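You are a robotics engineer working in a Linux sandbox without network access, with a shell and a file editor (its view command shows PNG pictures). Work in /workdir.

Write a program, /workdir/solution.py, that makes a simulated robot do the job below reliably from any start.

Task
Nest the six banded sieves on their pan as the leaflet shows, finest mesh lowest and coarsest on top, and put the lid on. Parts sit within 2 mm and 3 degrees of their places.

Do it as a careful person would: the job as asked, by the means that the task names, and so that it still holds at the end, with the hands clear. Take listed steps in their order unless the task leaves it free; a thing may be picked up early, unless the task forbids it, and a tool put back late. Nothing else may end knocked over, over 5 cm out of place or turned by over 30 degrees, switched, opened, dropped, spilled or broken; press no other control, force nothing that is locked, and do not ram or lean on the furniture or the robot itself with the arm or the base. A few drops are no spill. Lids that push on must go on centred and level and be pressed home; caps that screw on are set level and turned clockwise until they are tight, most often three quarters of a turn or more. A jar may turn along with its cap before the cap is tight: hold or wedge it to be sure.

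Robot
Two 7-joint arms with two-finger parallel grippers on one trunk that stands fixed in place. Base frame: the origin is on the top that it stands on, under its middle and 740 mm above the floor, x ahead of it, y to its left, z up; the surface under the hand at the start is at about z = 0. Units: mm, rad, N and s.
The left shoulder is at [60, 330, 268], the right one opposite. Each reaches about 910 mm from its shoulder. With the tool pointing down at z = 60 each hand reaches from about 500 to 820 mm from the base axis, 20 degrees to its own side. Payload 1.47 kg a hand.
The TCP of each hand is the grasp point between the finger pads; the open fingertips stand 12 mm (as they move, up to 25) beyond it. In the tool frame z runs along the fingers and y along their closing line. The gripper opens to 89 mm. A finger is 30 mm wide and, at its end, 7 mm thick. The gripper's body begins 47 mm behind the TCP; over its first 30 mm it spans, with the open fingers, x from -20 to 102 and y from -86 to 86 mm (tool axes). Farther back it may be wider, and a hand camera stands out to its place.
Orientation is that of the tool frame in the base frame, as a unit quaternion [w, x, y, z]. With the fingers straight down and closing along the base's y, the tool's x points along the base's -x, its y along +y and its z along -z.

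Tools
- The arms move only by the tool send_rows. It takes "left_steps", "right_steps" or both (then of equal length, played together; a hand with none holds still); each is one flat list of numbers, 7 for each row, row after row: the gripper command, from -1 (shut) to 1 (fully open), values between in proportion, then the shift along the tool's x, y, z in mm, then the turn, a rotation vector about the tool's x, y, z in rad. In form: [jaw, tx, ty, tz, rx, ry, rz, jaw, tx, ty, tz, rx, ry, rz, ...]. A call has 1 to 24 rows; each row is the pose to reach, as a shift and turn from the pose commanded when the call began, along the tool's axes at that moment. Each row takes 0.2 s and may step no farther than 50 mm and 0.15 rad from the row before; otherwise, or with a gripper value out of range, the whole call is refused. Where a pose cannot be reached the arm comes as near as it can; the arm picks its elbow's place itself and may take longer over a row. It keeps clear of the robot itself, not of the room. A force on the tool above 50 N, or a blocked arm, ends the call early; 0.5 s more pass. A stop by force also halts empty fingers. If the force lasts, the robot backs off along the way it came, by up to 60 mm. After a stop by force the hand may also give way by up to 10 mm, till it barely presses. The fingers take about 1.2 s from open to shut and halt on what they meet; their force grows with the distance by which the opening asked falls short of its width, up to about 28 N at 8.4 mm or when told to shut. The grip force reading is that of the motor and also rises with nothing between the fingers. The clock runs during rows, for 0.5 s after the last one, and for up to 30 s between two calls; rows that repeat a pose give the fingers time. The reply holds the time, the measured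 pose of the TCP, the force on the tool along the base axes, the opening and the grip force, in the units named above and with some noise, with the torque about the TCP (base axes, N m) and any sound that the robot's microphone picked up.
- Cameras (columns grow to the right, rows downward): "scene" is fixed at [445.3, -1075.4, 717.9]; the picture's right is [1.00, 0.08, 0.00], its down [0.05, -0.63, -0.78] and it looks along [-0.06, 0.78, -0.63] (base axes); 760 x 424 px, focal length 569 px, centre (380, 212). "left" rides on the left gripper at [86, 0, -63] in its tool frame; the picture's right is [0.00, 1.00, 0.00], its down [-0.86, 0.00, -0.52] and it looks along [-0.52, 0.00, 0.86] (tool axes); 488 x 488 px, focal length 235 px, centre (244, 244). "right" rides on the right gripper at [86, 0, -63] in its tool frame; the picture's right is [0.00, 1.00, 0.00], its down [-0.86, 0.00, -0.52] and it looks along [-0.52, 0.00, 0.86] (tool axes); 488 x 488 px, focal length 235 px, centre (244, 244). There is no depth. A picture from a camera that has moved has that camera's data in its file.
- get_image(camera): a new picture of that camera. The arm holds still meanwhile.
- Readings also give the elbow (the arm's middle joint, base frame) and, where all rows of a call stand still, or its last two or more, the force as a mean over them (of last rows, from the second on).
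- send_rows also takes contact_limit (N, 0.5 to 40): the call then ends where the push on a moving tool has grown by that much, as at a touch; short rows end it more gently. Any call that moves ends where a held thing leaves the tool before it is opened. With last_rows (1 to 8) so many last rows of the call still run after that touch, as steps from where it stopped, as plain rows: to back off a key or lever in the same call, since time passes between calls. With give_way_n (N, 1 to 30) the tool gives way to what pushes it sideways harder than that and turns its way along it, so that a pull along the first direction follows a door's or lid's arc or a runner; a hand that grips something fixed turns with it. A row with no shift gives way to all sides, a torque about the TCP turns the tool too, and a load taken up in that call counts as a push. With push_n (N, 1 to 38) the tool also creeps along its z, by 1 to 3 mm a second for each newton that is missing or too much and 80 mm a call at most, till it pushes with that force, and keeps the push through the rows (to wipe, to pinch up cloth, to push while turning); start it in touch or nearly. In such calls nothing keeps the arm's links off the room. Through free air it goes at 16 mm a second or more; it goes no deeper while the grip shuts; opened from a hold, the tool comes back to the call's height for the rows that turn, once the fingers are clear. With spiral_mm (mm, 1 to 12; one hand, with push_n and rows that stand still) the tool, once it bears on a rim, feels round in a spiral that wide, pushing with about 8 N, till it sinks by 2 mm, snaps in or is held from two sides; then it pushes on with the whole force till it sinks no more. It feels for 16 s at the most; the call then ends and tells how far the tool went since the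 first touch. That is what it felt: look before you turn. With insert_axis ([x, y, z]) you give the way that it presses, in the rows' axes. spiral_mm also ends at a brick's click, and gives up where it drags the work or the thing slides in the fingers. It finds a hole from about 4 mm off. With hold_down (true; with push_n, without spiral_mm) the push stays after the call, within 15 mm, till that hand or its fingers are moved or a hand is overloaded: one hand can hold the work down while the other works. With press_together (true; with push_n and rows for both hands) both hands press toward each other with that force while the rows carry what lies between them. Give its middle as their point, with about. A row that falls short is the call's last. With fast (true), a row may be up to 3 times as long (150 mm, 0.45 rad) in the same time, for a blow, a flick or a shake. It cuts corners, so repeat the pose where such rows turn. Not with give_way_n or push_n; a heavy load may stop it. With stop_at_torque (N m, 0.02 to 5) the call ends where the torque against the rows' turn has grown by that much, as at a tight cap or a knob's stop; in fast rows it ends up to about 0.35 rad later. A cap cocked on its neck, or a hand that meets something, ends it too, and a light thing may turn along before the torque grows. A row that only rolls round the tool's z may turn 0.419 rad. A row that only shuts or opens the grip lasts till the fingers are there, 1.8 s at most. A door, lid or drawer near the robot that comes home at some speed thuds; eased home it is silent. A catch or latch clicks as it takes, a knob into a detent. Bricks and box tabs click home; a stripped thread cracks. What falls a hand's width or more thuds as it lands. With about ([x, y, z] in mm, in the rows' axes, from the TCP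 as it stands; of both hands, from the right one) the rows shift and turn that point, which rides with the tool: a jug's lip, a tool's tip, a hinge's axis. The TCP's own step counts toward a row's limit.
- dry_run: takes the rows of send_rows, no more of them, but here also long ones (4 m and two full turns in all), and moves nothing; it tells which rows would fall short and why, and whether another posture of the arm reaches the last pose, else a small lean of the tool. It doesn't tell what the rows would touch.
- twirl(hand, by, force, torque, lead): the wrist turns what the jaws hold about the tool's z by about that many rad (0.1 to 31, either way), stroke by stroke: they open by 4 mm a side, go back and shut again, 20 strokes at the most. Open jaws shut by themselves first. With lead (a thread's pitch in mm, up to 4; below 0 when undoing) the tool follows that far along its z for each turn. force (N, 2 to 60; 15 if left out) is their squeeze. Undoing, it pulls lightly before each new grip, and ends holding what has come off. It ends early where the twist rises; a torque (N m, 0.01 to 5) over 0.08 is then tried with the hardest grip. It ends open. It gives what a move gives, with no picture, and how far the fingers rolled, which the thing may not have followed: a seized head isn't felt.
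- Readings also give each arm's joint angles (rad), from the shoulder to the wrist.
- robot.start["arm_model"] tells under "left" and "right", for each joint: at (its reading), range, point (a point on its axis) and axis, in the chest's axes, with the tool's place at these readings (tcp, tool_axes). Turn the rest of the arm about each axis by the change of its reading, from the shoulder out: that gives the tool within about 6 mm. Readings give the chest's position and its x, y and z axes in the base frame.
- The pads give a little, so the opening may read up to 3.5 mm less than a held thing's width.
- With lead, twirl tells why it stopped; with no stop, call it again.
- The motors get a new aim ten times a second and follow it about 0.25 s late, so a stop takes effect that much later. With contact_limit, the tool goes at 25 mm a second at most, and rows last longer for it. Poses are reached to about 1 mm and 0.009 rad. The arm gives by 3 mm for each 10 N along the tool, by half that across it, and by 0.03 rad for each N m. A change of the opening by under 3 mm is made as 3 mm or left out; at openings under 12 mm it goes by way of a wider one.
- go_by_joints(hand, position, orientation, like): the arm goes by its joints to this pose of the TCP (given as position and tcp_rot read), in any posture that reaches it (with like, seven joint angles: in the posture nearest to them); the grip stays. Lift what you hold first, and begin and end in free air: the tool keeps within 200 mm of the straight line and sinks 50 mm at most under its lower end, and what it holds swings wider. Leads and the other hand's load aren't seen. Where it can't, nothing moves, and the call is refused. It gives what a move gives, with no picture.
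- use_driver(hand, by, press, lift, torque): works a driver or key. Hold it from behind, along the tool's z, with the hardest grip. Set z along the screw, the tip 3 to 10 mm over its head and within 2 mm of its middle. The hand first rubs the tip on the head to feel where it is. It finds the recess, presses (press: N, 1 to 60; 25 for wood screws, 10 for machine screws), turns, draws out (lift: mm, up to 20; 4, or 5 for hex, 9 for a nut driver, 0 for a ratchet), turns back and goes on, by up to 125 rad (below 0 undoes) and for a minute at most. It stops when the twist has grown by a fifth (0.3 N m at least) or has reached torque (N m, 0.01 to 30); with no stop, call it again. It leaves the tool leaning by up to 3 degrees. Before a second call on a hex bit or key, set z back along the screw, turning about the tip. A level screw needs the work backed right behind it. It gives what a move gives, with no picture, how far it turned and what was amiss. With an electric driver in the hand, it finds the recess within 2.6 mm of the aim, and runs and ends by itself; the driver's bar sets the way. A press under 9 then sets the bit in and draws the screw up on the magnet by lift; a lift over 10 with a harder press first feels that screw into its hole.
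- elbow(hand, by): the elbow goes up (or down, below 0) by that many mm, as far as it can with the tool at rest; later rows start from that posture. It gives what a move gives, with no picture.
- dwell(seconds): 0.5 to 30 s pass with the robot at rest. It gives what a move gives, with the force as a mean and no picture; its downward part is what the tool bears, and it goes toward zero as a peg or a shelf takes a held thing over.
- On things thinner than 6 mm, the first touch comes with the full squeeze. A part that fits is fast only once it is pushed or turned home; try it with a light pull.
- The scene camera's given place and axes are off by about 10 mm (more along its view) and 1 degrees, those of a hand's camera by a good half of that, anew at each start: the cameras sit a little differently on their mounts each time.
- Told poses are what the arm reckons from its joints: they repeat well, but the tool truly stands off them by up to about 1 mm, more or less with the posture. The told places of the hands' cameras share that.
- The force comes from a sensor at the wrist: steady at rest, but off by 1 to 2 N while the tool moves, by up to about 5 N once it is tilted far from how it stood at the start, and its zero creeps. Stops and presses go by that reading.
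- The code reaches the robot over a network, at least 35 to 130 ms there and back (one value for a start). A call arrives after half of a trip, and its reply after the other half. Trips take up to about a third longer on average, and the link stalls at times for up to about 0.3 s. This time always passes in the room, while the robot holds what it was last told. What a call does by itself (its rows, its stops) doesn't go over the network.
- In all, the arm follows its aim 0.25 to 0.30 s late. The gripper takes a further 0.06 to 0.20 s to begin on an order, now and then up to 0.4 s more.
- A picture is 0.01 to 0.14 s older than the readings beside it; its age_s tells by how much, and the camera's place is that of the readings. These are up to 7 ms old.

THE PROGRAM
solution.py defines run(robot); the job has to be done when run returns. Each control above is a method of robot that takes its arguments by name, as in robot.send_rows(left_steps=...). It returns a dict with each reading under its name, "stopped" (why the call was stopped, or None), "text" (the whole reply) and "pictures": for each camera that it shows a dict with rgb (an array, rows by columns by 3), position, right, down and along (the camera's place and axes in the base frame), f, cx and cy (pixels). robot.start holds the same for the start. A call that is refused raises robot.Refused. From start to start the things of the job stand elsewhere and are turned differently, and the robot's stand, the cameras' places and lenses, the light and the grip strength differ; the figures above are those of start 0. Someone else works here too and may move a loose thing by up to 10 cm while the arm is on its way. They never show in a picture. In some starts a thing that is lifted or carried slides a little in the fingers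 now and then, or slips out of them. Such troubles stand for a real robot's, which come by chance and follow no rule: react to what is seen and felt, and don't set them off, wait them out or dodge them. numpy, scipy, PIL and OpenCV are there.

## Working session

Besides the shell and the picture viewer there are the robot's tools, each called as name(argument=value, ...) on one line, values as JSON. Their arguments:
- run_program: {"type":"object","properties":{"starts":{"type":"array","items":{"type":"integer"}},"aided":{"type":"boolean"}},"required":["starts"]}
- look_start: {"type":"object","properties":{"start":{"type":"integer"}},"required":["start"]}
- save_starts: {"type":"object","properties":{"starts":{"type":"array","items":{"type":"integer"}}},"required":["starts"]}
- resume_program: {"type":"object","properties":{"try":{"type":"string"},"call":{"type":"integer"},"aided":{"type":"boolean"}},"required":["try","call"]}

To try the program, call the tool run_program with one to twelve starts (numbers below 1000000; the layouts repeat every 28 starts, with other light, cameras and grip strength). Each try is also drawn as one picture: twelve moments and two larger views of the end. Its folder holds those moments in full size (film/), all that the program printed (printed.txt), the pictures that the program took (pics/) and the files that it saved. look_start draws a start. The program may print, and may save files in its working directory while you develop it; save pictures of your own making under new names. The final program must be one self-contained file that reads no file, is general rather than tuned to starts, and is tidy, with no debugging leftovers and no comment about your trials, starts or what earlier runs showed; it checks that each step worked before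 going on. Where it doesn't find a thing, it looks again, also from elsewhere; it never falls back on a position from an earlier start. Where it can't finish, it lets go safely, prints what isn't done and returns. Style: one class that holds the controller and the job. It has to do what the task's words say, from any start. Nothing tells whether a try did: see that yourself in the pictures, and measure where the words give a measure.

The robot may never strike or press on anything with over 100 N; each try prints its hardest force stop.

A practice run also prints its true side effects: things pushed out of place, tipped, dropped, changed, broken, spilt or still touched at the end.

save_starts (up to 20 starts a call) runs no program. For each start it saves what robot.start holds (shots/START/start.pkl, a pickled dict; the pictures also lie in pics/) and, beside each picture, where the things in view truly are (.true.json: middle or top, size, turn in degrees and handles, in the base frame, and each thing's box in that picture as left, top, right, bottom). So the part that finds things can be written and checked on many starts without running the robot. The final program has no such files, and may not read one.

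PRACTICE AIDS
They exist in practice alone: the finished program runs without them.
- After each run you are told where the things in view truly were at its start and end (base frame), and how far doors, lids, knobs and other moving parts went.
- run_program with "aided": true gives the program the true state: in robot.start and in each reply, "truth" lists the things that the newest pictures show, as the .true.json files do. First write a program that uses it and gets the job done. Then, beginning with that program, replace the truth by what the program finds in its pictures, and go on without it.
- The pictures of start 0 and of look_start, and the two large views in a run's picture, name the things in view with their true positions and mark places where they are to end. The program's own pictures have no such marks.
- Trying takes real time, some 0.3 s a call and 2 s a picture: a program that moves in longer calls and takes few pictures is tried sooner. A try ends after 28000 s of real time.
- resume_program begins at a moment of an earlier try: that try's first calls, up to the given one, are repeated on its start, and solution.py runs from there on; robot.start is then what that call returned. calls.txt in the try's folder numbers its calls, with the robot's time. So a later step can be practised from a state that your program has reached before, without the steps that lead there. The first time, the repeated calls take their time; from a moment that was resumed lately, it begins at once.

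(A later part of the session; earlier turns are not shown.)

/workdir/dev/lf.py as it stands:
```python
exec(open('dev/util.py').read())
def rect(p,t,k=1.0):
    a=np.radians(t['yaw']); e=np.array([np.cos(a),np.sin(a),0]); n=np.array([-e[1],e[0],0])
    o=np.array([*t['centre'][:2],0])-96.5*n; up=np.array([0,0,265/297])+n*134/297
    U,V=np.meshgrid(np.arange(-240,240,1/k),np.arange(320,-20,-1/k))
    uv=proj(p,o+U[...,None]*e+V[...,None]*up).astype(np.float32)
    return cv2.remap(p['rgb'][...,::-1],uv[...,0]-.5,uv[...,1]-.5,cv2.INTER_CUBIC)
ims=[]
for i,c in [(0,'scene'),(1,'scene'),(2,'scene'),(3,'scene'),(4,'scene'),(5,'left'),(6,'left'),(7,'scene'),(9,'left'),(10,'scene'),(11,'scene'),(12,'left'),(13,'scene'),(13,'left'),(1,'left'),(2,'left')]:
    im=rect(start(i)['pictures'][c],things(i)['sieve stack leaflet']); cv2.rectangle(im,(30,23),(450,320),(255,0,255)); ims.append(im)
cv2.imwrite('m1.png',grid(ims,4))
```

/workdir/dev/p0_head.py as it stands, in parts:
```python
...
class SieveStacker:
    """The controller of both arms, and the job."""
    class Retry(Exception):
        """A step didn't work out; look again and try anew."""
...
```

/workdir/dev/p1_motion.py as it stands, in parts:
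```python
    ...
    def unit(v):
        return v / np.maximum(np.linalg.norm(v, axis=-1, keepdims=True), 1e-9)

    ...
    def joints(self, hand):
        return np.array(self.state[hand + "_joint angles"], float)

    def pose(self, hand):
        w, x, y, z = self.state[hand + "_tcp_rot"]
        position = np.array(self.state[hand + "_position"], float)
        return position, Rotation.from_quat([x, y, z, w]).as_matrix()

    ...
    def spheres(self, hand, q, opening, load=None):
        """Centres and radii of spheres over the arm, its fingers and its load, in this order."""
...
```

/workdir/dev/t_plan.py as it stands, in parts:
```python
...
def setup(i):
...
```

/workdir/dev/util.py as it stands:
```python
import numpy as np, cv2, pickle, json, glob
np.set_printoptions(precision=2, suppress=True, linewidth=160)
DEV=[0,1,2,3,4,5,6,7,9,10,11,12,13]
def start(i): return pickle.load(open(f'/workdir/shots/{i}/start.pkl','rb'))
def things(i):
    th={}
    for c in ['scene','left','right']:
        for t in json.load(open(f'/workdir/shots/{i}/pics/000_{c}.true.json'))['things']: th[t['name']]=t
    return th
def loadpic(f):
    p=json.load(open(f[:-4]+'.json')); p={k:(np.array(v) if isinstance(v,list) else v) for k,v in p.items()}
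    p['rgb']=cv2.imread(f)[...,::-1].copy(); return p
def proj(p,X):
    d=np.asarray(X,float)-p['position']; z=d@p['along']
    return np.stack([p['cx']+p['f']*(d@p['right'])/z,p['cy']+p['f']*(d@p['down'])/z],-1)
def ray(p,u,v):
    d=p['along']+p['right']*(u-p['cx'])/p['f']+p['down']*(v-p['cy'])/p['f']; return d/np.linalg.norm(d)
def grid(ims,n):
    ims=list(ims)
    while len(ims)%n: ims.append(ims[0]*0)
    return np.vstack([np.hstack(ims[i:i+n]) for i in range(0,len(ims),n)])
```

View /workdir/m1.png

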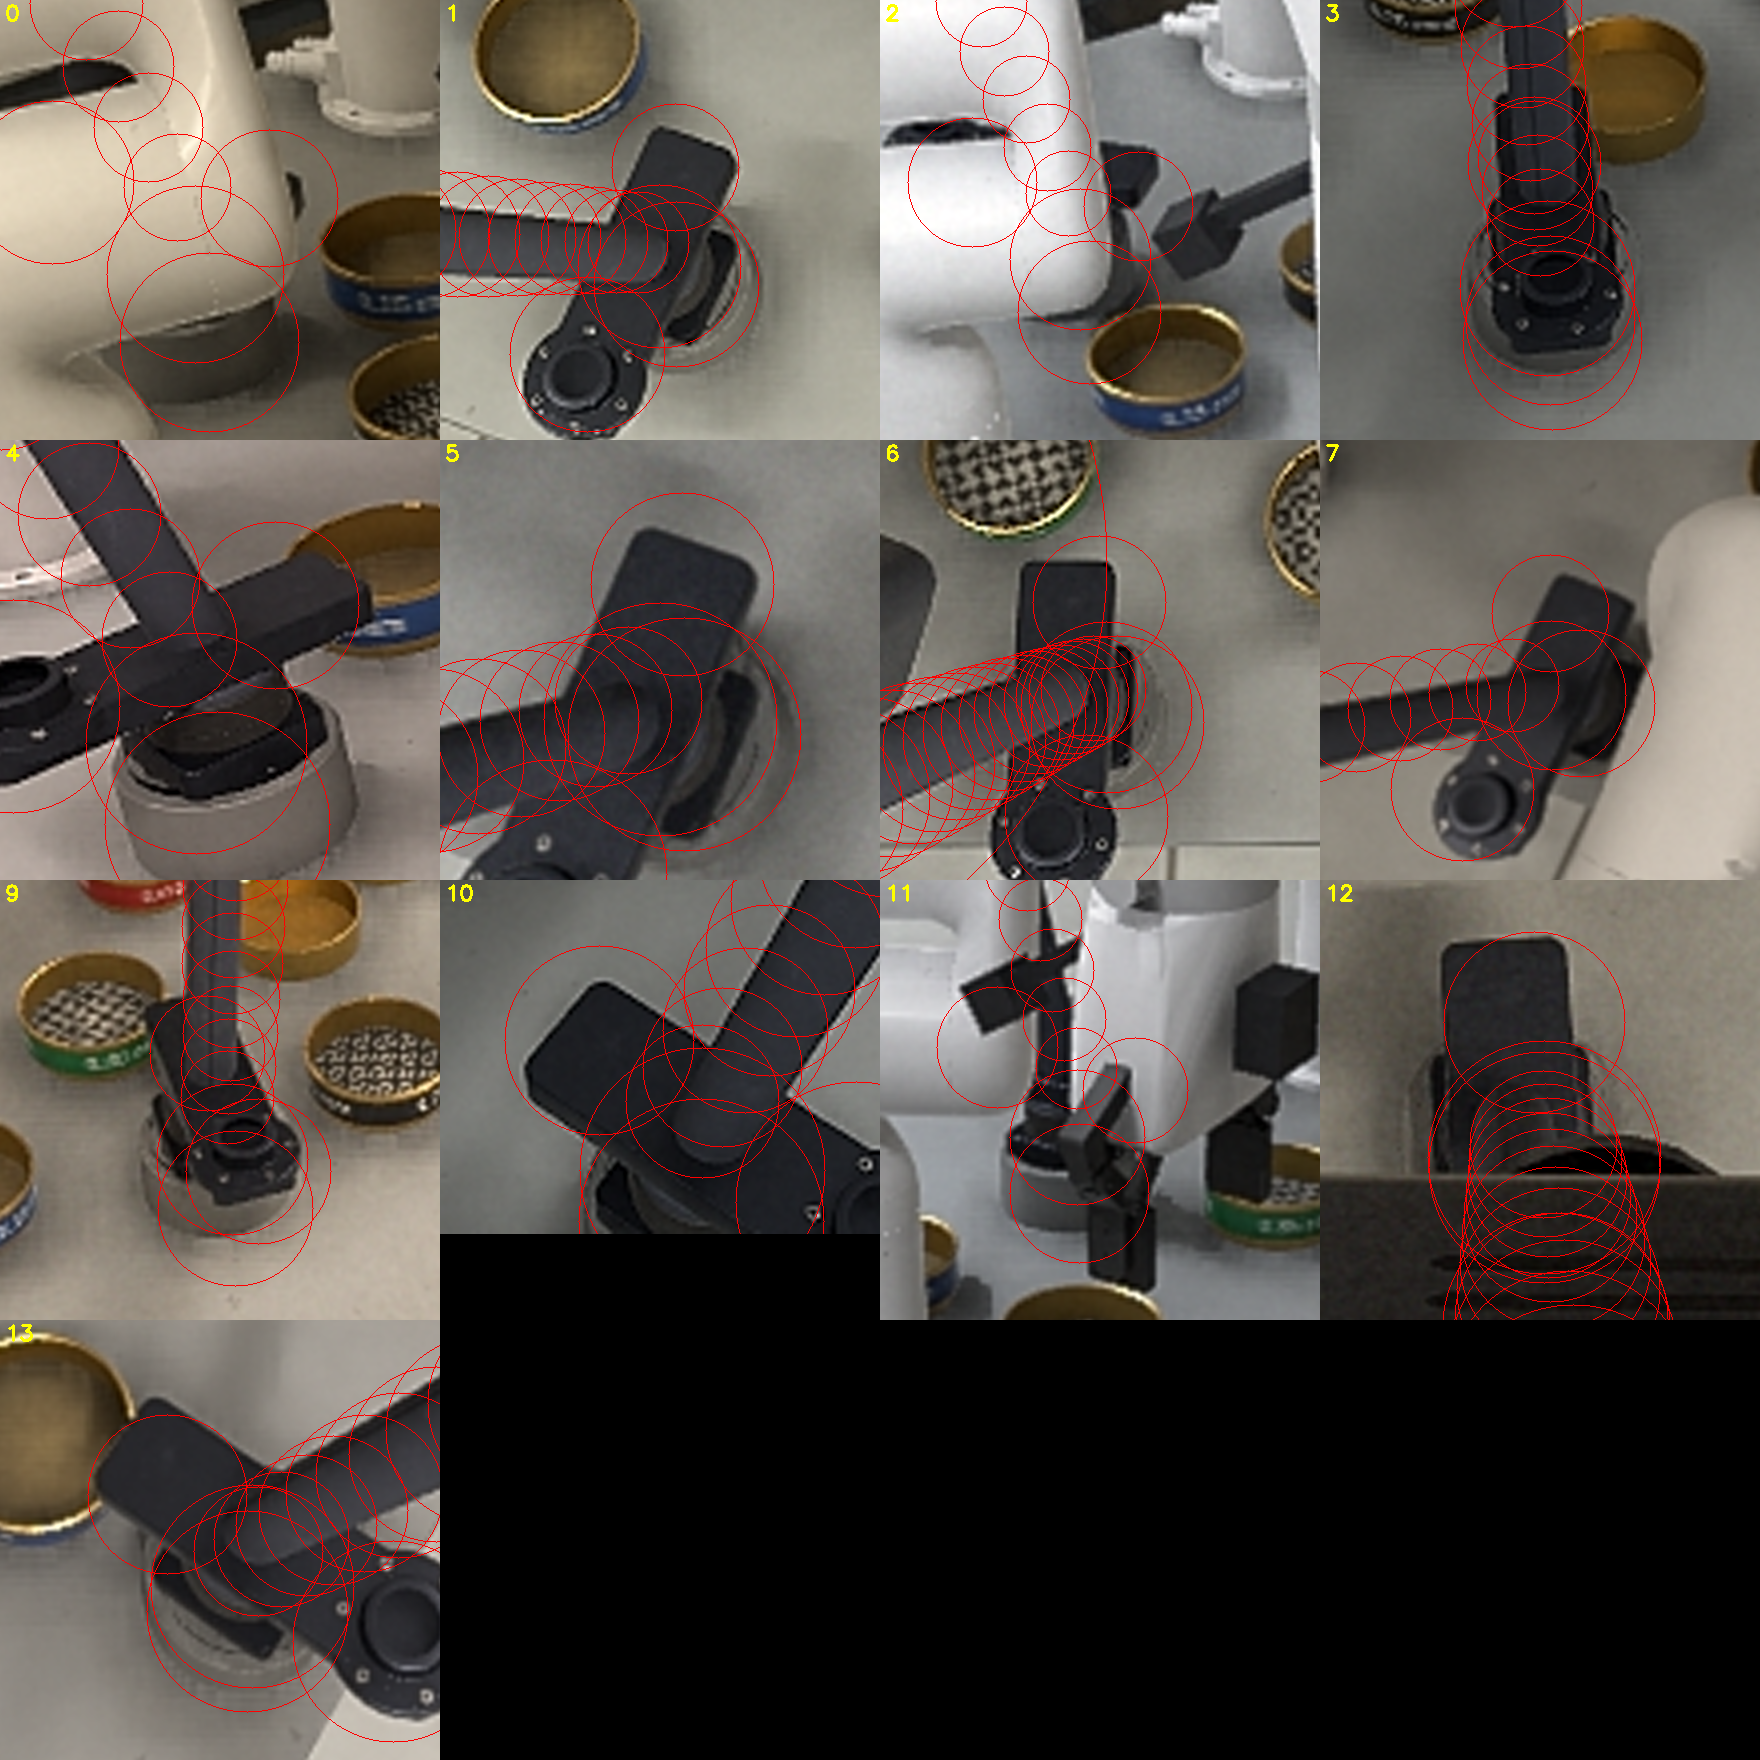

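```bash
cd /workdir && python3 dev/lf.py
```

```text
(no output)
```

View /workdir/m1.png

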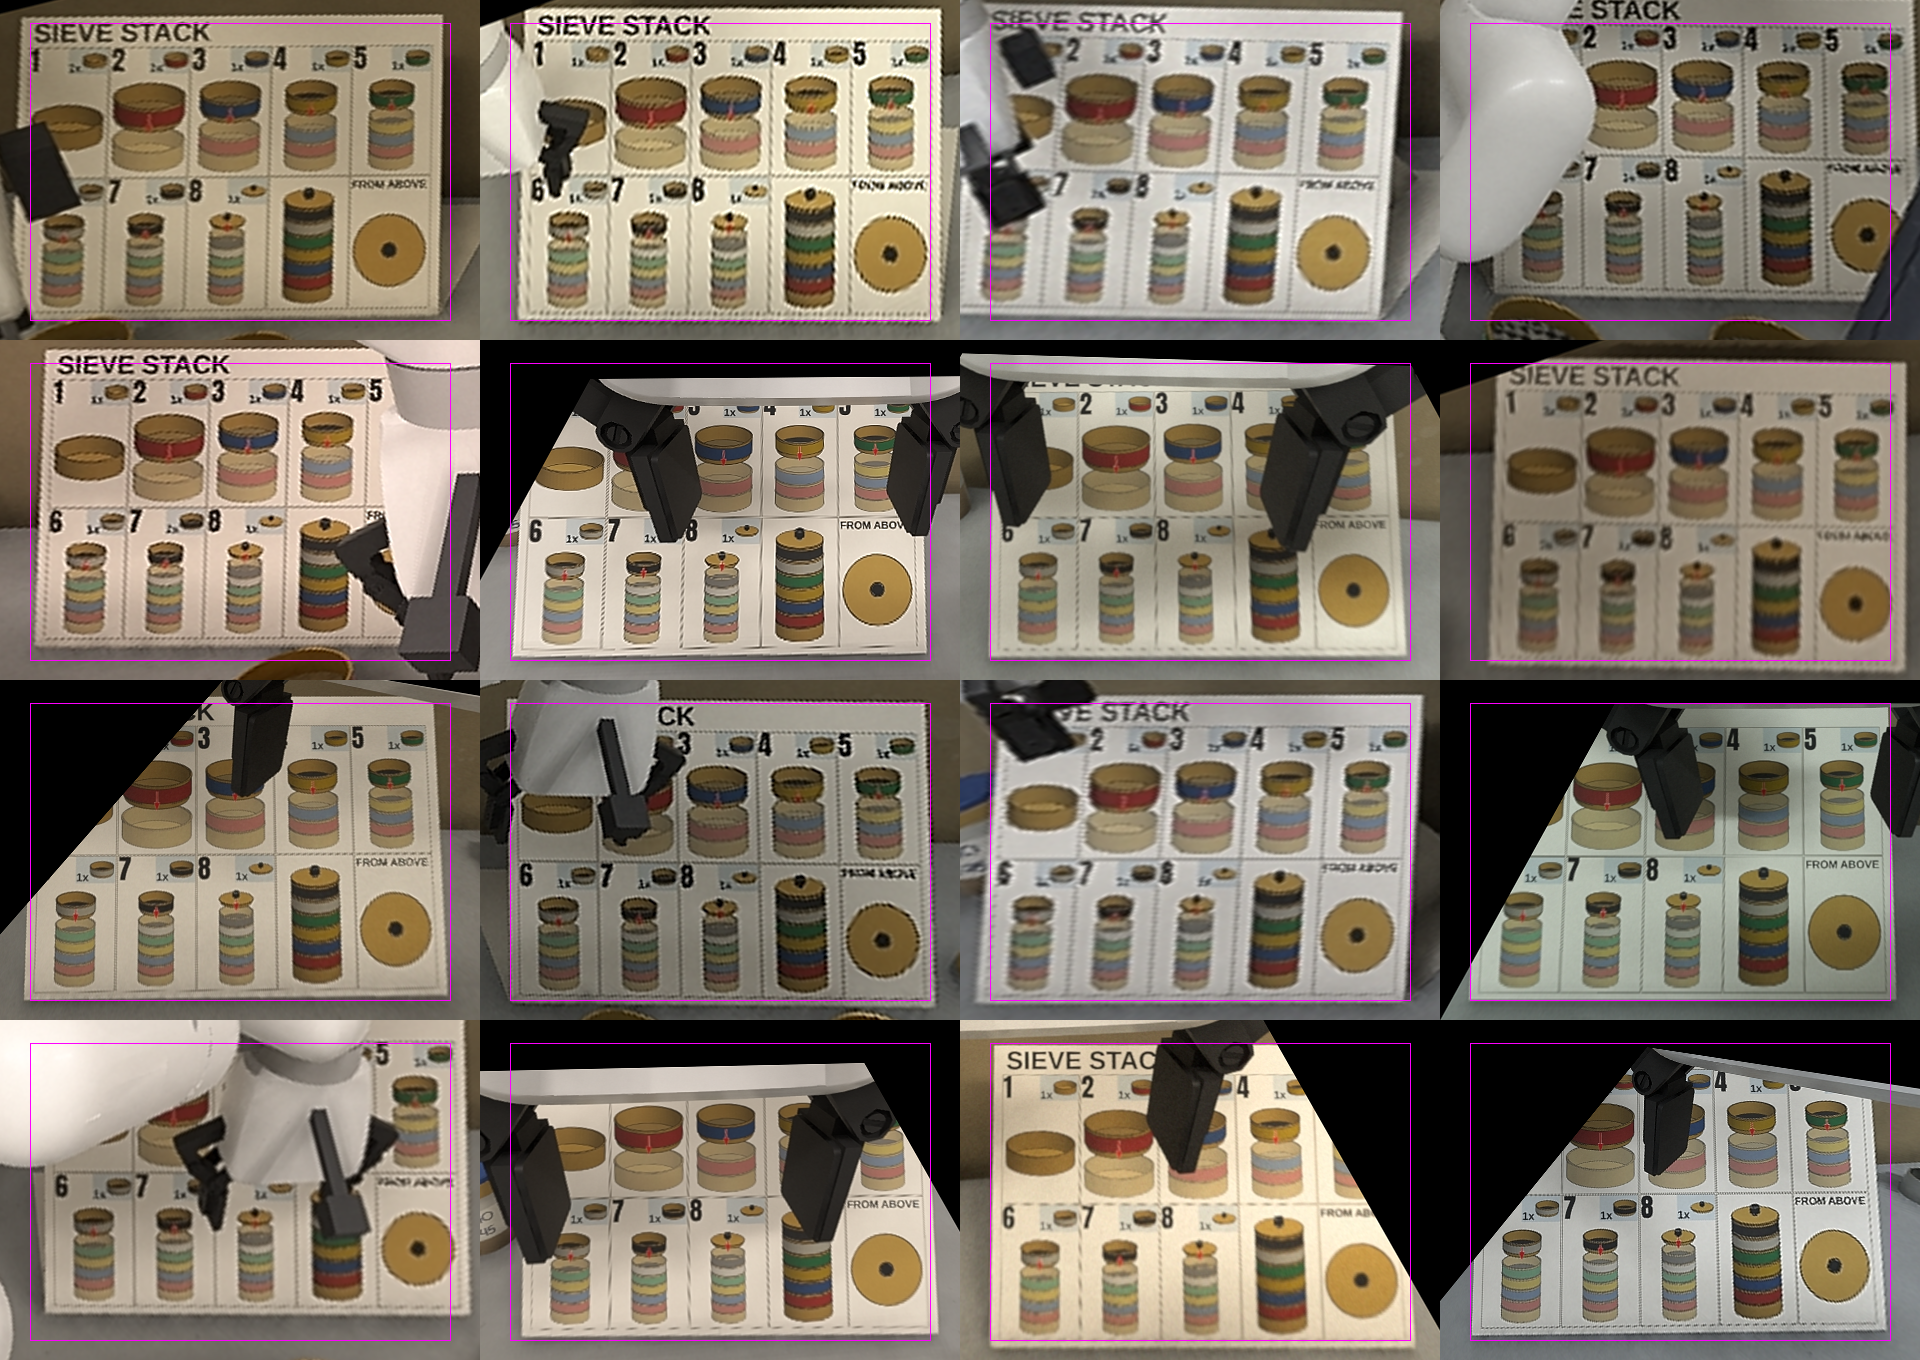

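```bash
cd /workdir && cat > dev/t_room.py <<'EOF'
exec(open('dev/t_plan.py').read().split("if __name__")[0])
for i in DEV:
    J=setup(i); L=J.leaflet
    f=lambda p:((np.array(p)-L.origin)@L.across,(np.array(p)-L.origin)@L.back)
    print(i,'yaw %.0f'%np.degrees(np.arctan2(L.back[1],L.back[0])),'origin',L.origin[:2].round(),'Lsh (%.0f,%.0f)'%f(J.shoulder['left']),'Ltcp (%.0f,%.0f)'%f(J.pose('left')[0]),'z %.0f'%J.pose('left')[0][2],'Rtcp (%.0f,%.0f)'%f(J.pose('right')[0]))
    P=np.array([f(p.centre) for p in J.parts.values()]); k=np.argsort(-P[:,1])[:3]
    print('    parts',' '.join('(%.0f,%.0f)'%tuple(P[j]) for j in k),'| others',' '.join('%s(%.0f,%.0f)'%(n[:6],*f(t['centre'])) for n,t in things(i).items() if 'sieve' not in n))
print(J.limits)
EOF
python3 dev/t_room.py
```

```text
0 yaw 47 origin [515.  -6.] Lsh (-562,-65) Ltcp (-63,-118) z 331 Rtcp (212,-413)
    parts (-88,-87) (77,-111) (392,-182) | others 
1 yaw -6 origin [ 493. -151.] Lsh (-433,-481) Ltcp (-141,-46) z 320 Rtcp (620,-362)
    parts (526,-80) (104,-108) (280,-120) | others sealed(-386,127)
2 yaw 41 origin [492. -13.] Lsh (-542,-101) Ltcp (4,-45) z 243 Rtcp (312,-391)
    parts (370,-5) (162,-135) (-81,-148) | others 
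3 yaw 46 origin [351. 135.] Lsh (-345,-61) Ltcp (209,-60) z 255 Rtcp (382,-277)
    parts (335,-46) (-201,-84) (165,-97) | others moistu(480,138)
4 yaw -2 origin [ 480. -278.] Lsh (-593,-440) Ltcp (-240,-98) z 318 Rtcp (467,-395)
    parts (391,-78) (106,-98) (-244,-139) | others 
5 yaw -2 origin [518.  15.] Lsh (-299,-468) Ltcp (81,-56) z 251 Rtcp (736,-306)
    parts (314,-79) (47,-111) (469,-125) | others 
6 yaw 7 origin [ 538. -132.] Lsh (-516,-418) Ltcp (-58,-77) z 274 Rtcp (333,-221)
    parts (-181,-113) (-320,-117) (98,-133) | others 
7 yaw -3 origin [ 544. -310.] Lsh (-614,-516) Ltcp (-263,-168) z 284 Rtcp (445,-452)
    parts (-315,-23) (-122,-124) (381,-141) | others sealed(-488,141)
9 yaw 46 origin [474.  42.] Lsh (-498,-80) Ltcp (23,-41) z 292 Rtcp (327,-408)
    parts (102,-121) (-43,-148) (-219,-211) | others 
10 yaw 1 origin [ 524. -253.] Lsh (-591,-453) Ltcp (-237,-57) z 280 Rtcp (213,-202)
    parts (311,23) (-131,-87) (100,-89) | others sealed(-530,176)
11 yaw 46 origin [481. -72.] Lsh (-582,-3) Ltcp (-19,58) z 306 Rtcp (239,-365)
    parts (-40,-113) (-334,-142) (357,-142) | others 
12 yaw 0 origin [536.  97.] Lsh (-233,-477) Ltcp (102,-6) z 254 Rtcp (542,-195)
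    parts (-108,-98) (253,-103) (89,-114) | others moistu(527,153)
13 yaw -5 origin [ 538. -142.] Lsh (-428,-517) Ltcp (-46,-88) z 248 Rtcp (627,-416)
    parts (414,32) (250,-95) (25,-127) | others sealed(-325,144)
{'left': array([[-3.05,  3.05],
       [-2.02,  2.06],
       [-3.05,  3.05],
       [-0.05,  3.16],
       [-3.05,  3.05],
       [-1.66,  3.11],
       [-3.05,  3.05]]), 'right': array([[-3.05,  3.05],
       [-2.02,  2.06],
       [-3.05,  3.05],
       [-0.05,  3.16],
       [-3.05,  3.05],
       [-1.66,  3.11],
       [-3.05,  3.05]])}
```

```bash
cd /workdir && ls runs/004_start0/pics runs/003_start0/pics | grep png | tr '\n' ' ' && cat runs/005_start0/pics/009_right.json && cat > dev/zoom.py <<'EOF'
import sys
exec(open('/workdir/dev/util.py').read())
ims=[]
for f,u,v in [('runs/005_start0/pics/011_right.png',360,270),('runs/005_start0/pics/103_right.png',330,230),('runs/005_start0/pics/117_right.png',240,250)]:
    im=cv2.imread(f); im=cv2.copyMakeBorder(im,50,50,50,50,0)[v+50-130:v+50+130,u+50-130:u+50+130]
    ims.append(cv2.resize(im,None,fx=3.6,fy=3.6,interpolation=cv2.INTER_CUBIC))
im=cv2.imread('runs/005_start0/pics/103_right.png')[0:260,0:260]; ims.append(cv2.resize(im,None,fx=3.6,fy=3.6,interpolation=cv2.INTER_CUBIC))
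cv2.imwrite('m1.png',grid(ims,2))
EOF
python3 dev/zoom.py
```

```text
000_left.png 000_right.png 000_scene.png 002_right.png 000_left.png 000_right.png 000_scene.png 002_right.png 004_right.png 007_right.png 011_right.png 013_right.png 015_right.png 017_right.png 020_right.png 027_left.png 028_right.png 029_scene.png {"position": [582.2, -86.7, 163.0], "right": [0.0014, -1.0, -0.0043], "down": [-0.8543, -0.0034, 0.5197], "along": [-0.5197, 0.003, -0.8543], "f": 235.3, "cx": 244.0, "cy": 244.0, "age_s": 0.125}
```

View /workdir/m1.png

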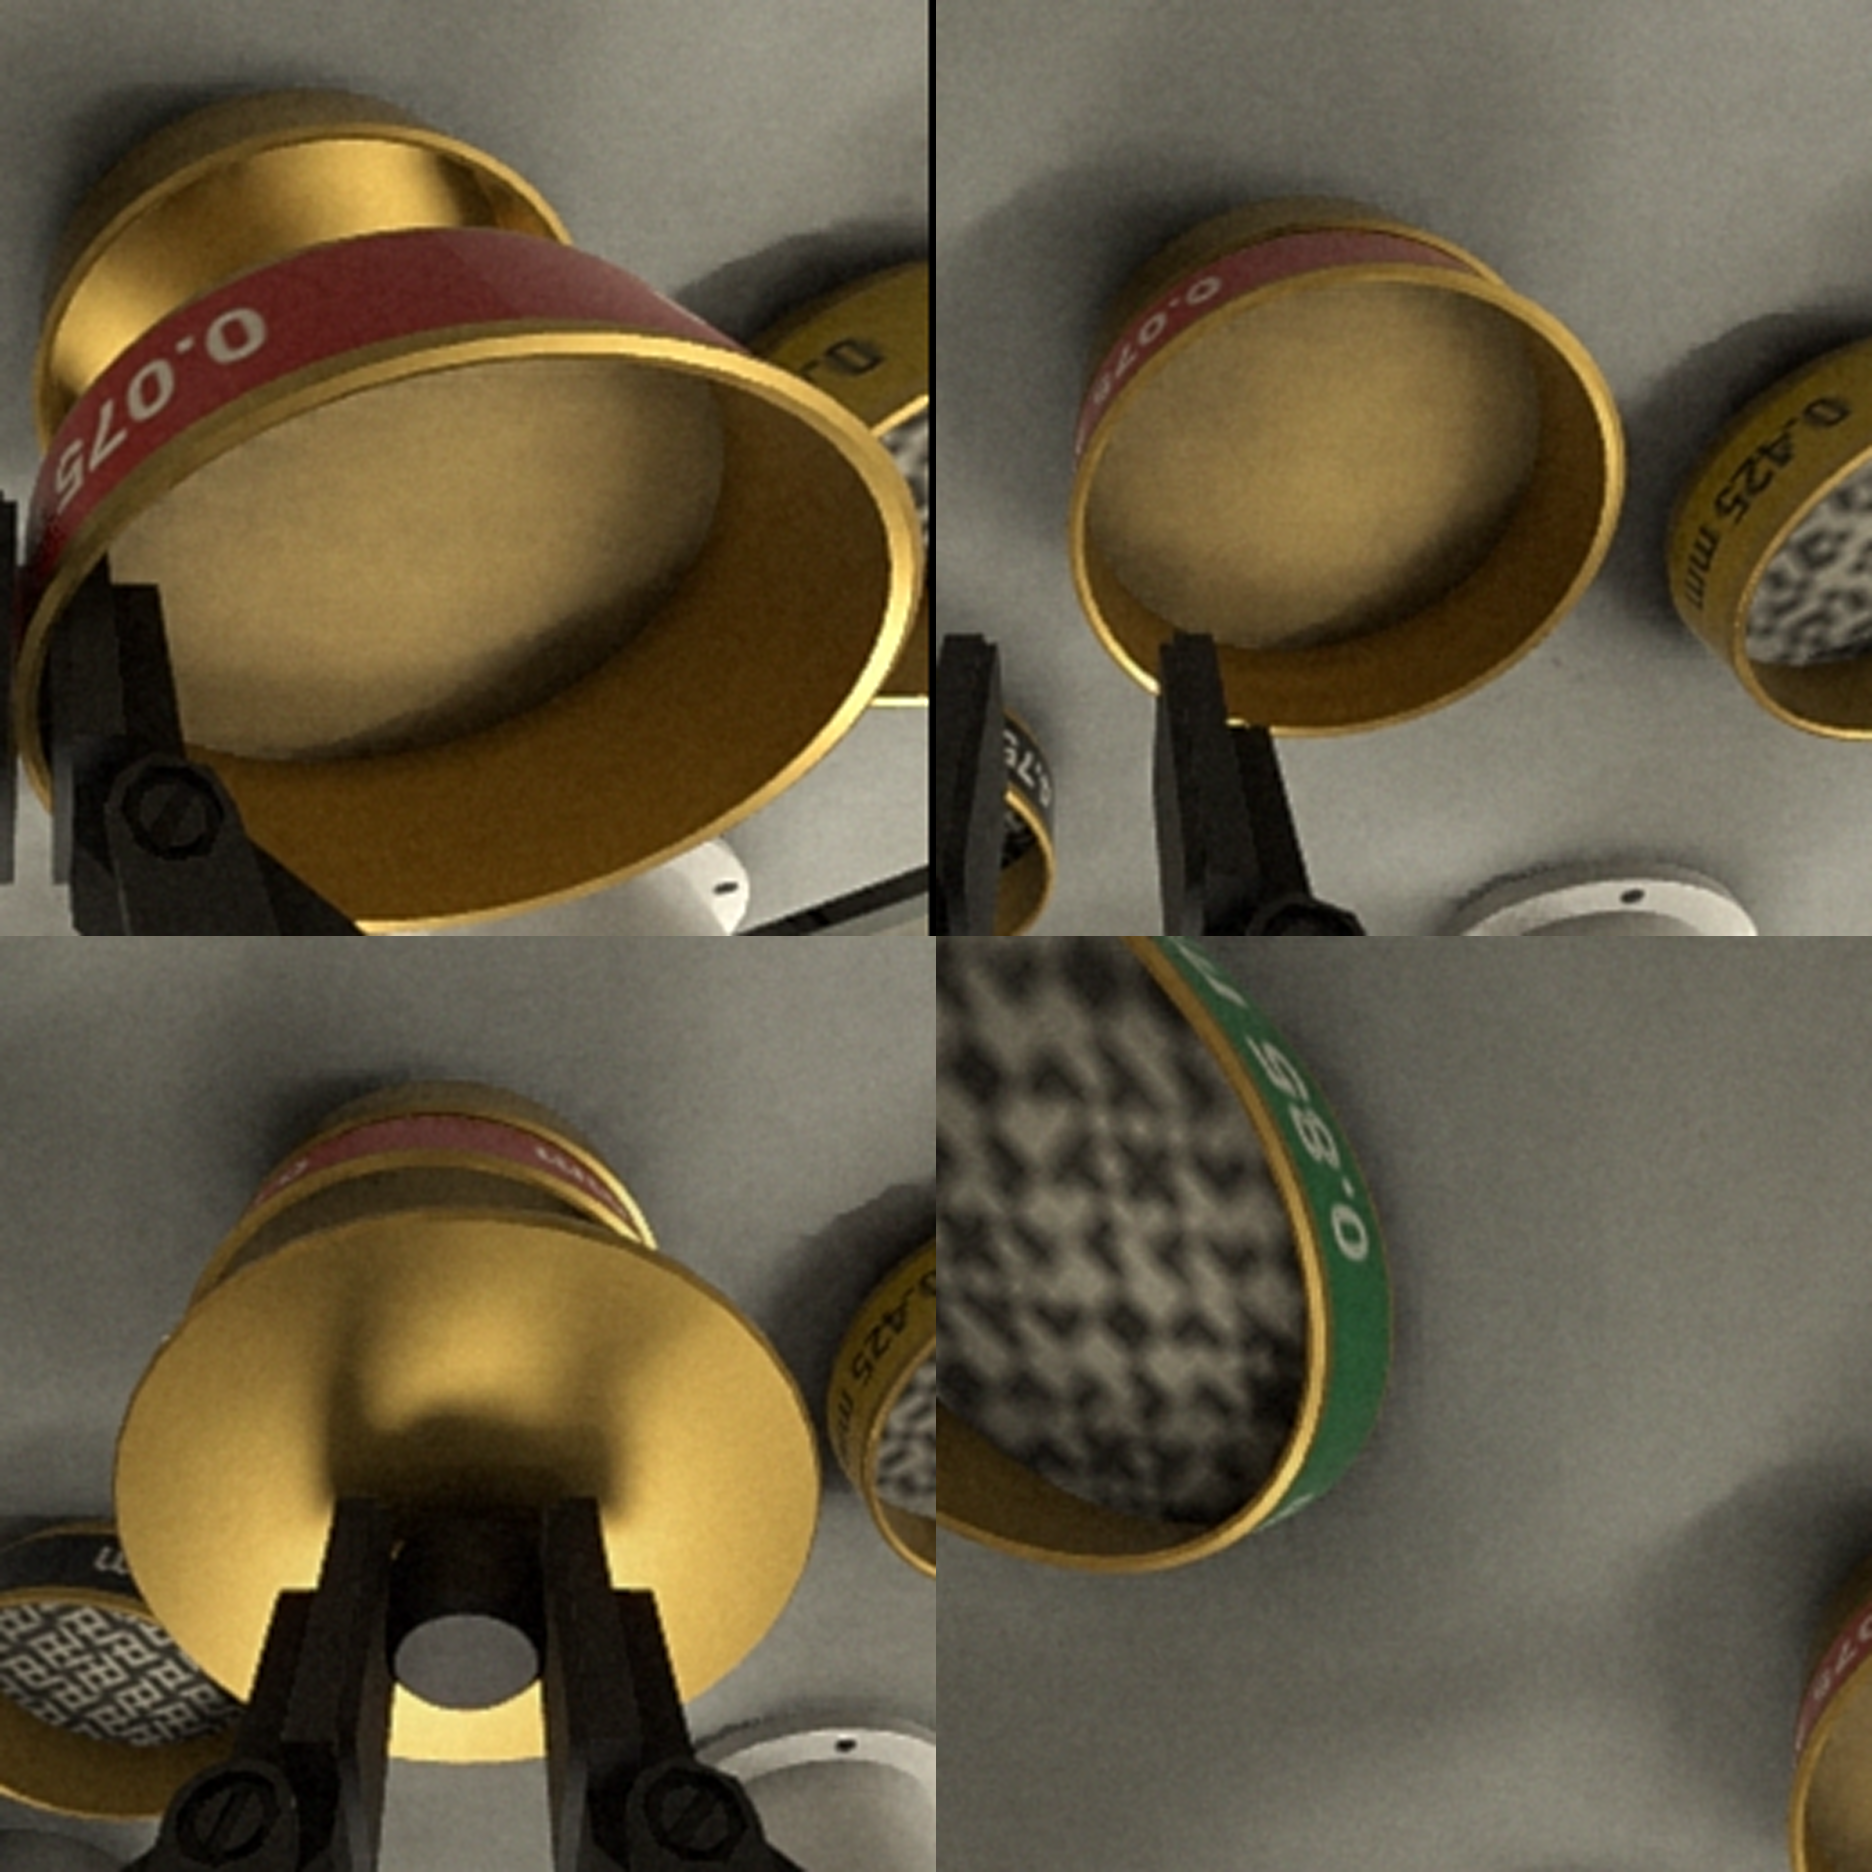

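```bash
cd /workdir && cat > dev/p2_see.py <<'EOF'
    # ------------------------------------------------------------------ pictures

    def look(self, camera):
        try:
            return self.prepare(camera, self.robot.get_image(camera=camera)["pictures"][camera])
        except self.robot.Refused as refusal:
            raise self.Retry(f"no picture from the {camera} camera: {refusal}")

    def prepare(self, camera, picture):
        """A picture with the table's tint and brightness taken out, and what stands before it."""
        rgb = np.asarray(picture["rgb"], np.float32)
        samples = rgb[::4, ::4].reshape(-1, 3)
        samples = samples[(samples.min(1) > 45) & (samples.max(1) < 250)]
        tints = samples / samples.mean(1, keepdims=True)
        tint = np.ones(3)
        for width in (0.2, 0.12, 0.08, 0.05):
            weights = np.exp(-((tints - tint) ** 2).sum(1) / width ** 2) + 1e-12
            tint = weights @ tints / weights.sum()
        colour = (rgb / (tint * (weights @ samples.mean(1)) / weights.sum())).astype(np.float32)
        red, green, blue = cv2.split(colour)
        gold = np.maximum(np.minimum(red - blue, 1.6 * (green - blue)), 0)
        blocks = [MAST]
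        for hand in HANDS:
            centres, radii = self.spheres(hand, self.joints(hand), self.state[hand + "_opening"])
            blocks.append(np.c_[centres[0], radii])
        blocks = np.vstack(blocks)
        position = np.array(picture["position"], float)
        axes = np.array([picture["right"], picture["down"], picture["along"]], float).T
        return self.mounted(Record(
            camera=camera, told=(position, axes), focal=picture["f"], colour=colour, gold=np.sqrt(gold + 0.1),
            middle=np.array([picture["cx"], picture["cy"]]) - 0.5,
            blocks=blocks[np.linalg.norm(blocks[:, :3] - position, axis=1) > blocks[:, 3] + 30]))

    def mounted(self, view, mount=None):
        """The view with its camera's place corrected by how it truly sits on its mount."""
        mount = self.mount.get(view.camera, np.zeros(6)) if mount is None else mount
        position, axes = view.told
        return Record(**{**vars(view), "position": position + axes @ mount[:3],
                         "axes": axes @ Rotation.from_rotvec(mount[3:]).as_matrix()})

    @staticmethod
    def project(view, points):
        local = (points - view.position) @ view.axes
        return view.middle + view.focal * local[..., :2] / np.maximum(local[..., 2:], 1e-3)

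    @staticmethod
    def sample(image, pixels):
        """An image's values at a grid of pixels."""
        pixels = np.clip(pixels, -10, 3000).astype(np.float32)
        return cv2.remap(image, pixels, None, cv2.INTER_LINEAR, borderMode=cv2.BORDER_REPLICATE)

    def in_sight(self, view, points, covers=()):
        """Which points lie in a picture, hidden neither by the robot nor by the parts `covers`."""
        pixels = self.project(view, points)
        seen = ((pixels > 2) & (pixels < np.array(view.gold.shape[::-1]) - 3)).all(-1)
        rays = (points - view.position)[seen]
        length = np.linalg.norm(rays, axis=-1, keepdims=True)
        offset = view.blocks[:, :3] - view.position
        along = (rays / length) @ offset.T
        free = ~((along > 0) & (along < length)
                 & ((offset ** 2).sum(1) - along ** 2 < view.blocks[:, 3] ** 2)).any(1)
        for part in covers:
            for depth in np.linspace(0, HEIGHT[part.name] - SKIRT, 4):
                middle = part.centre - depth * part.normal - view.position
                share = (middle @ part.normal / (rays @ part.normal))[:, None]
                free &= ((np.linalg.norm(share * rays - middle, axis=1) > RADIUS + 2.5)
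                         | (np.abs(share[:, 0] - 0.5) > 0.5))
        seen[seen] = free
        return seen

    # ------------------------------------------------------------------ the leaflet and the wall

    def find_leaflet(self, view):
        """Where the pattern of the leaflet's drawings best fits a picture, and how well."""
        cell = 7.0
        across, up = np.meshgrid(np.arange(-900, 900, cell), np.arange(0, 260, cell))
        x = across[0, :int(SHEET_WIDTH / cell)] + 900 - SHEET_WIDTH / 2
        pattern = sum(ink * (np.abs(x - a) < w / 2) * (np.abs(up[:, :1] - b) < h / 2) for a, b, w, h, ink in DRAWINGS)
        pattern = cv2.GaussianBlur(pattern.astype(np.float32), (0, 0), 1.0)
        rows, columns = np.indices(view.gold.shape)
        rays = np.dstack([(np.dstack([columns, rows]) - view.middle) / view.focal, np.ones(rows.shape)])
        far = (view.position + self.unit(rays[::4, ::4]) @ view.axes.T * 1500)
        free = cv2.resize(self.in_sight(view, far).astype(np.float32), view.gold.shape[::-1])
        smooth = cv2.GaussianBlur(view.colour, (0, 0), 1.5)
        source = np.dstack([np.minimum(np.ptp(smooth, axis=2) / (smooth.max(2) + 0.3), 0.45), free])

        def fit(yaw, distance):
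            back, side = np.array([[np.cos(yaw), np.sin(yaw), 0], [np.sin(yaw), -np.cos(yaw), 0]])
            slope = back * np.sin(SHEET_LEAN) + UP * np.cos(SHEET_LEAN)
            corner = distance * back - 900 * side - view.position
            if corner @ np.cross(side, slope) > -30:
                return -1.0, None
            lens = np.array([[view.focal, 0, view.middle[0]], [0, view.focal, view.middle[1]], [0, 0, 1]])
            warp = lens @ view.axes.T @ np.c_[cell * side, cell * slope, corner]
            ink, seen = cv2.split(cv2.warpPerspective(source, warp, across.shape[::-1],
                                                      flags=cv2.INTER_LINEAR | cv2.WARP_INVERSE_MAP))
            seen *= warp[2, 0] * (across + 900) / cell + warp[2, 1] * up / cell + warp[2, 2] > 0
            count, first, second = (np.convolve((seen * ink ** power).sum(0), np.ones(len(x)), "valid") + 1e-6
                                    for power in range(3))
            both, drawn, squares = (cv2.matchTemplate(image, mask, cv2.TM_CCORR)[0] for image, mask in (
                (seen * ink, pattern), (seen, pattern), (seen, pattern ** 2)))
            spread = np.abs((second - first ** 2 / count + 0.5) * (squares - drawn ** 2 / count)) + 1e-3
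            score = (both - first * drawn / count) / np.sqrt(spread) * (count / pattern.size) ** 0.35
            best = score.argmax()
            origin = distance * back + (across[0, best] + SHEET_WIDTH / 2) * side
            return score[best], Record(origin=origin, back=back, across=side, score=score[best])

        trials = [(yaw, distance) for yaw in np.arange(-1.4, 1.4, 0.07) for distance in range(200, 850, 18)]
        _, leaflet = max((fit(*trial) for trial in trials), key=lambda result: result[0])
        for turn, shift in ((0.035, 9), (0.012, 3)) if leaflet else ():
            yaws = np.arctan2(leaflet.back[1], leaflet.back[0]) + turn * np.arange(-3, 4)
            _, leaflet = max((fit(yaw, leaflet.origin[:2] @ [np.cos(yaw), np.sin(yaw)] + shift * step)
                              for yaw in yaws for step in range(-3, 4)), key=lambda result: result[0])
        return leaflet

    def find_wall(self, views):
        """The line behind the leaflet at which the grey of the table ends."""
        across, behind = np.meshgrid(np.arange(-700, 700, 10.0), np.arange(60, 460, 5.0))
        points = self.leaflet.origin + across[..., None] * self.leaflet.across + behind[..., None] * self.leaflet.back
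        votes = np.zeros(across.shape)
        for view in views:
            colour = self.sample(view.colour, self.project(view, points))
            seen = self.in_sight(view, points) & ~self.behind_leaflet(view, points)
            brown = np.clip((colour[..., 0] - colour[..., 2]) / (colour.mean(2) + 0.05), 0, 0.35)
            step = np.where(seen[6:] & seen[:-6], brown[6:] - brown[:-6], 0)
            votes[3:-3] += cv2.blur(step, (1, 5))
        lines = [(turn, distance) for turn in np.arange(-0.2, 0.2, 0.01) for distance in range(int(SHEET_FOOT), 340, 5)]
        scores = [ndimage.map_coordinates(votes, [(distance - 60 - np.tan(turn) * across[0]) / 5,
                                                  np.arange(across.shape[1])], order=1).sum() for turn, distance in lines]
        turn, distance = lines[np.argmax(scores)] if max(scores) > 3 else (0.0, SHEET_FOOT)
        normal = self.leaflet.back * np.cos(turn) + self.leaflet.across * np.sin(turn)
        return Record(normal=normal, distance=(self.leaflet.origin + distance * self.leaflet.back) @ normal, score=max(scores))

    def behind_leaflet(self, view, points):
        """Which points the leaflet's sheet hides from a camera."""
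        slope = self.leaflet.back * np.sin(SHEET_LEAN) + UP * np.cos(SHEET_LEAN)
        axes = np.c_[self.leaflet.across, slope, np.cross(self.leaflet.across, slope)]
        eye, target = (view.position - self.leaflet.origin) @ axes, (points - self.leaflet.origin) @ axes
        hit = eye + (target - eye) * (eye[2] / (eye[2] - target[..., 2:] + 1e-9))
        return ((eye[2] * target[..., 2] < 0) & (np.abs(hit[..., 0]) < SHEET_WIDTH / 2 + 15)
                & (np.abs(hit[..., 1] - SHEET_LENGTH / 2) < SHEET_LENGTH / 2 + 15))

EOF
cat > dev/lib.py <<'EOF'
import time,sys,os
exec(open('/workdir/dev/util.py').read())
exec(''.join(open(f).read() for f in sorted(glob.glob('/workdir/dev/p[0-9]_*.py'))))
def short(n): return n.split('-')[0] if 'banded' in n else n.split()[-1]
def true_leaflet(t):
    a=np.radians(t['yaw']); e=np.array([np.cos(a),np.sin(a),0]); n=np.array([-e[1],e[0],0])
    return Record(origin=np.array([*t['centre'][:2],0])-96.5*n,back=n,across=e)
def fresh(i):
    s=start(i); J=SieveStacker(Record(start=s)); J.state=dict(s); return J,s
EOF
cat > dev/t_leaf.py <<'EOF'
exec(open('dev/lib.py').read())
for i in DEV:
    J,s=fresh(i); T=true_leaflet(things(i)['sieve stack leaflet'])
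    views=[J.prepare(c,s['pictures'][c]) for c in ('scene','left','right')]
    out=[];t=time.time(); Ls=[]
    for v in views:
        L=J.find_leaflet(v); Ls.append(L)
        out.append('%s none'%v.camera if L is None else '%s %.2f (%.0f %.0f %.1f)'%(v.camera,L.score,(L.origin-T.origin)@T.across,(L.origin-T.origin)@T.back,np.degrees(np.cross(T.back,L.back)[2])))
    J.leaflet=T; W=J.find_wall(views)
    print(i,' | '.join(out),'wall %.1f deg d %.0f behind %.0f score %.1f'%(np.degrees(np.arctan2(W.normal[1],W.normal[0])),W.distance,W.distance-T.origin@W.normal,W.score),'%.1fs'%(time.time()-t))
EOF
python3 dev/t_leaf.py
```

```text
0 scene 0.72 (-10 1 1.8) | left 0.76 (2 -2 -0.2) | right 0.50 (535 -266 -53.8) wall 45.3 deg d 578 behind 220 score 23.5 2.7s
1 scene 0.76 (10 -0 -0.0) | left 0.75 (-5 -6 -0.7) | right 0.39 (422 -105 -31.0) wall -0.3 deg d 723 behind 229 score 24.7 3.1s
2 scene 0.69 (-25 2 0.4) | left 0.71 (2 3 1.8) | right 0.47 (-2 2 -1.0) wall 43.3 deg d 594 behind 245 score 18.6 2.6s
3 scene 0.60 (38 30 -1.9) | left 0.55 (5 -5 -1.2) | right 0.46 (641 -242 -40.7) wall 42.6 deg d 599 behind 250 score 17.4 3.0s
4 scene 0.70 (-4 20 0.6) | left 0.59 (6 5 -1.3) | right 0.38 (121 251 -25.2) wall -2.0 deg d 739 behind 250 score 20.0 2.9s
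5 scene 0.63 (3 -5 1.4) | left 0.71 (1 -0 -0.0) | right 0.43 (667 -45 -3.3) wall -0.3 deg d 777 behind 260 score 23.8 2.9s
6 scene 0.66 (-22 3 -0.4) | left 0.68 (-8 -6 0.4) | right 0.51 (15 -16 -3.0) wall -0.4 deg d 772 behind 233 score 17.8 3.0s
7 scene 0.82 (19 -7 -1.0) | left 0.55 (5 -4 -1.7) | right 0.45 (8 5 3.0) wall -0.7 deg d 777 behind 230 score 30.1 3.0s
9 scene 0.71 (28 40 -1.2) | left 0.72 (-4 3 -0.6) | right 0.43 (553 -599 -46.7) wall 43.7 deg d 596 behind 225 score 10.7 2.9s
10 scene 0.72 (-5 -8 -1.0) | left 0.58 (-14 -2 -3.1) | right 0.58 (9 -6 -1.0) wall -1.3 deg d 779 behind 250 score 16.5 3.0s
11 scene 0.79 (2 -2 0.8) | left 0.71 (-5 -1 -0.6) | right 0.48 (8 -4 -0.5) wall 46.0 deg d 512 behind 230 score 20.9 2.5s
12 scene 0.62 (-8 11 -2.6) | left 0.67 (2 -1 0.0) | right 0.45 (626 -29 14.5) wall -0.0 deg d 776 behind 240 score 15.0 3.0s
13 scene 0.60 (23 30 -2.3) | left 0.73 (10 2 0.4) | right 0.37 (659 -261 -33.5) wall -1.0 deg d 760 behind 219 score 11.8 2.9s
```

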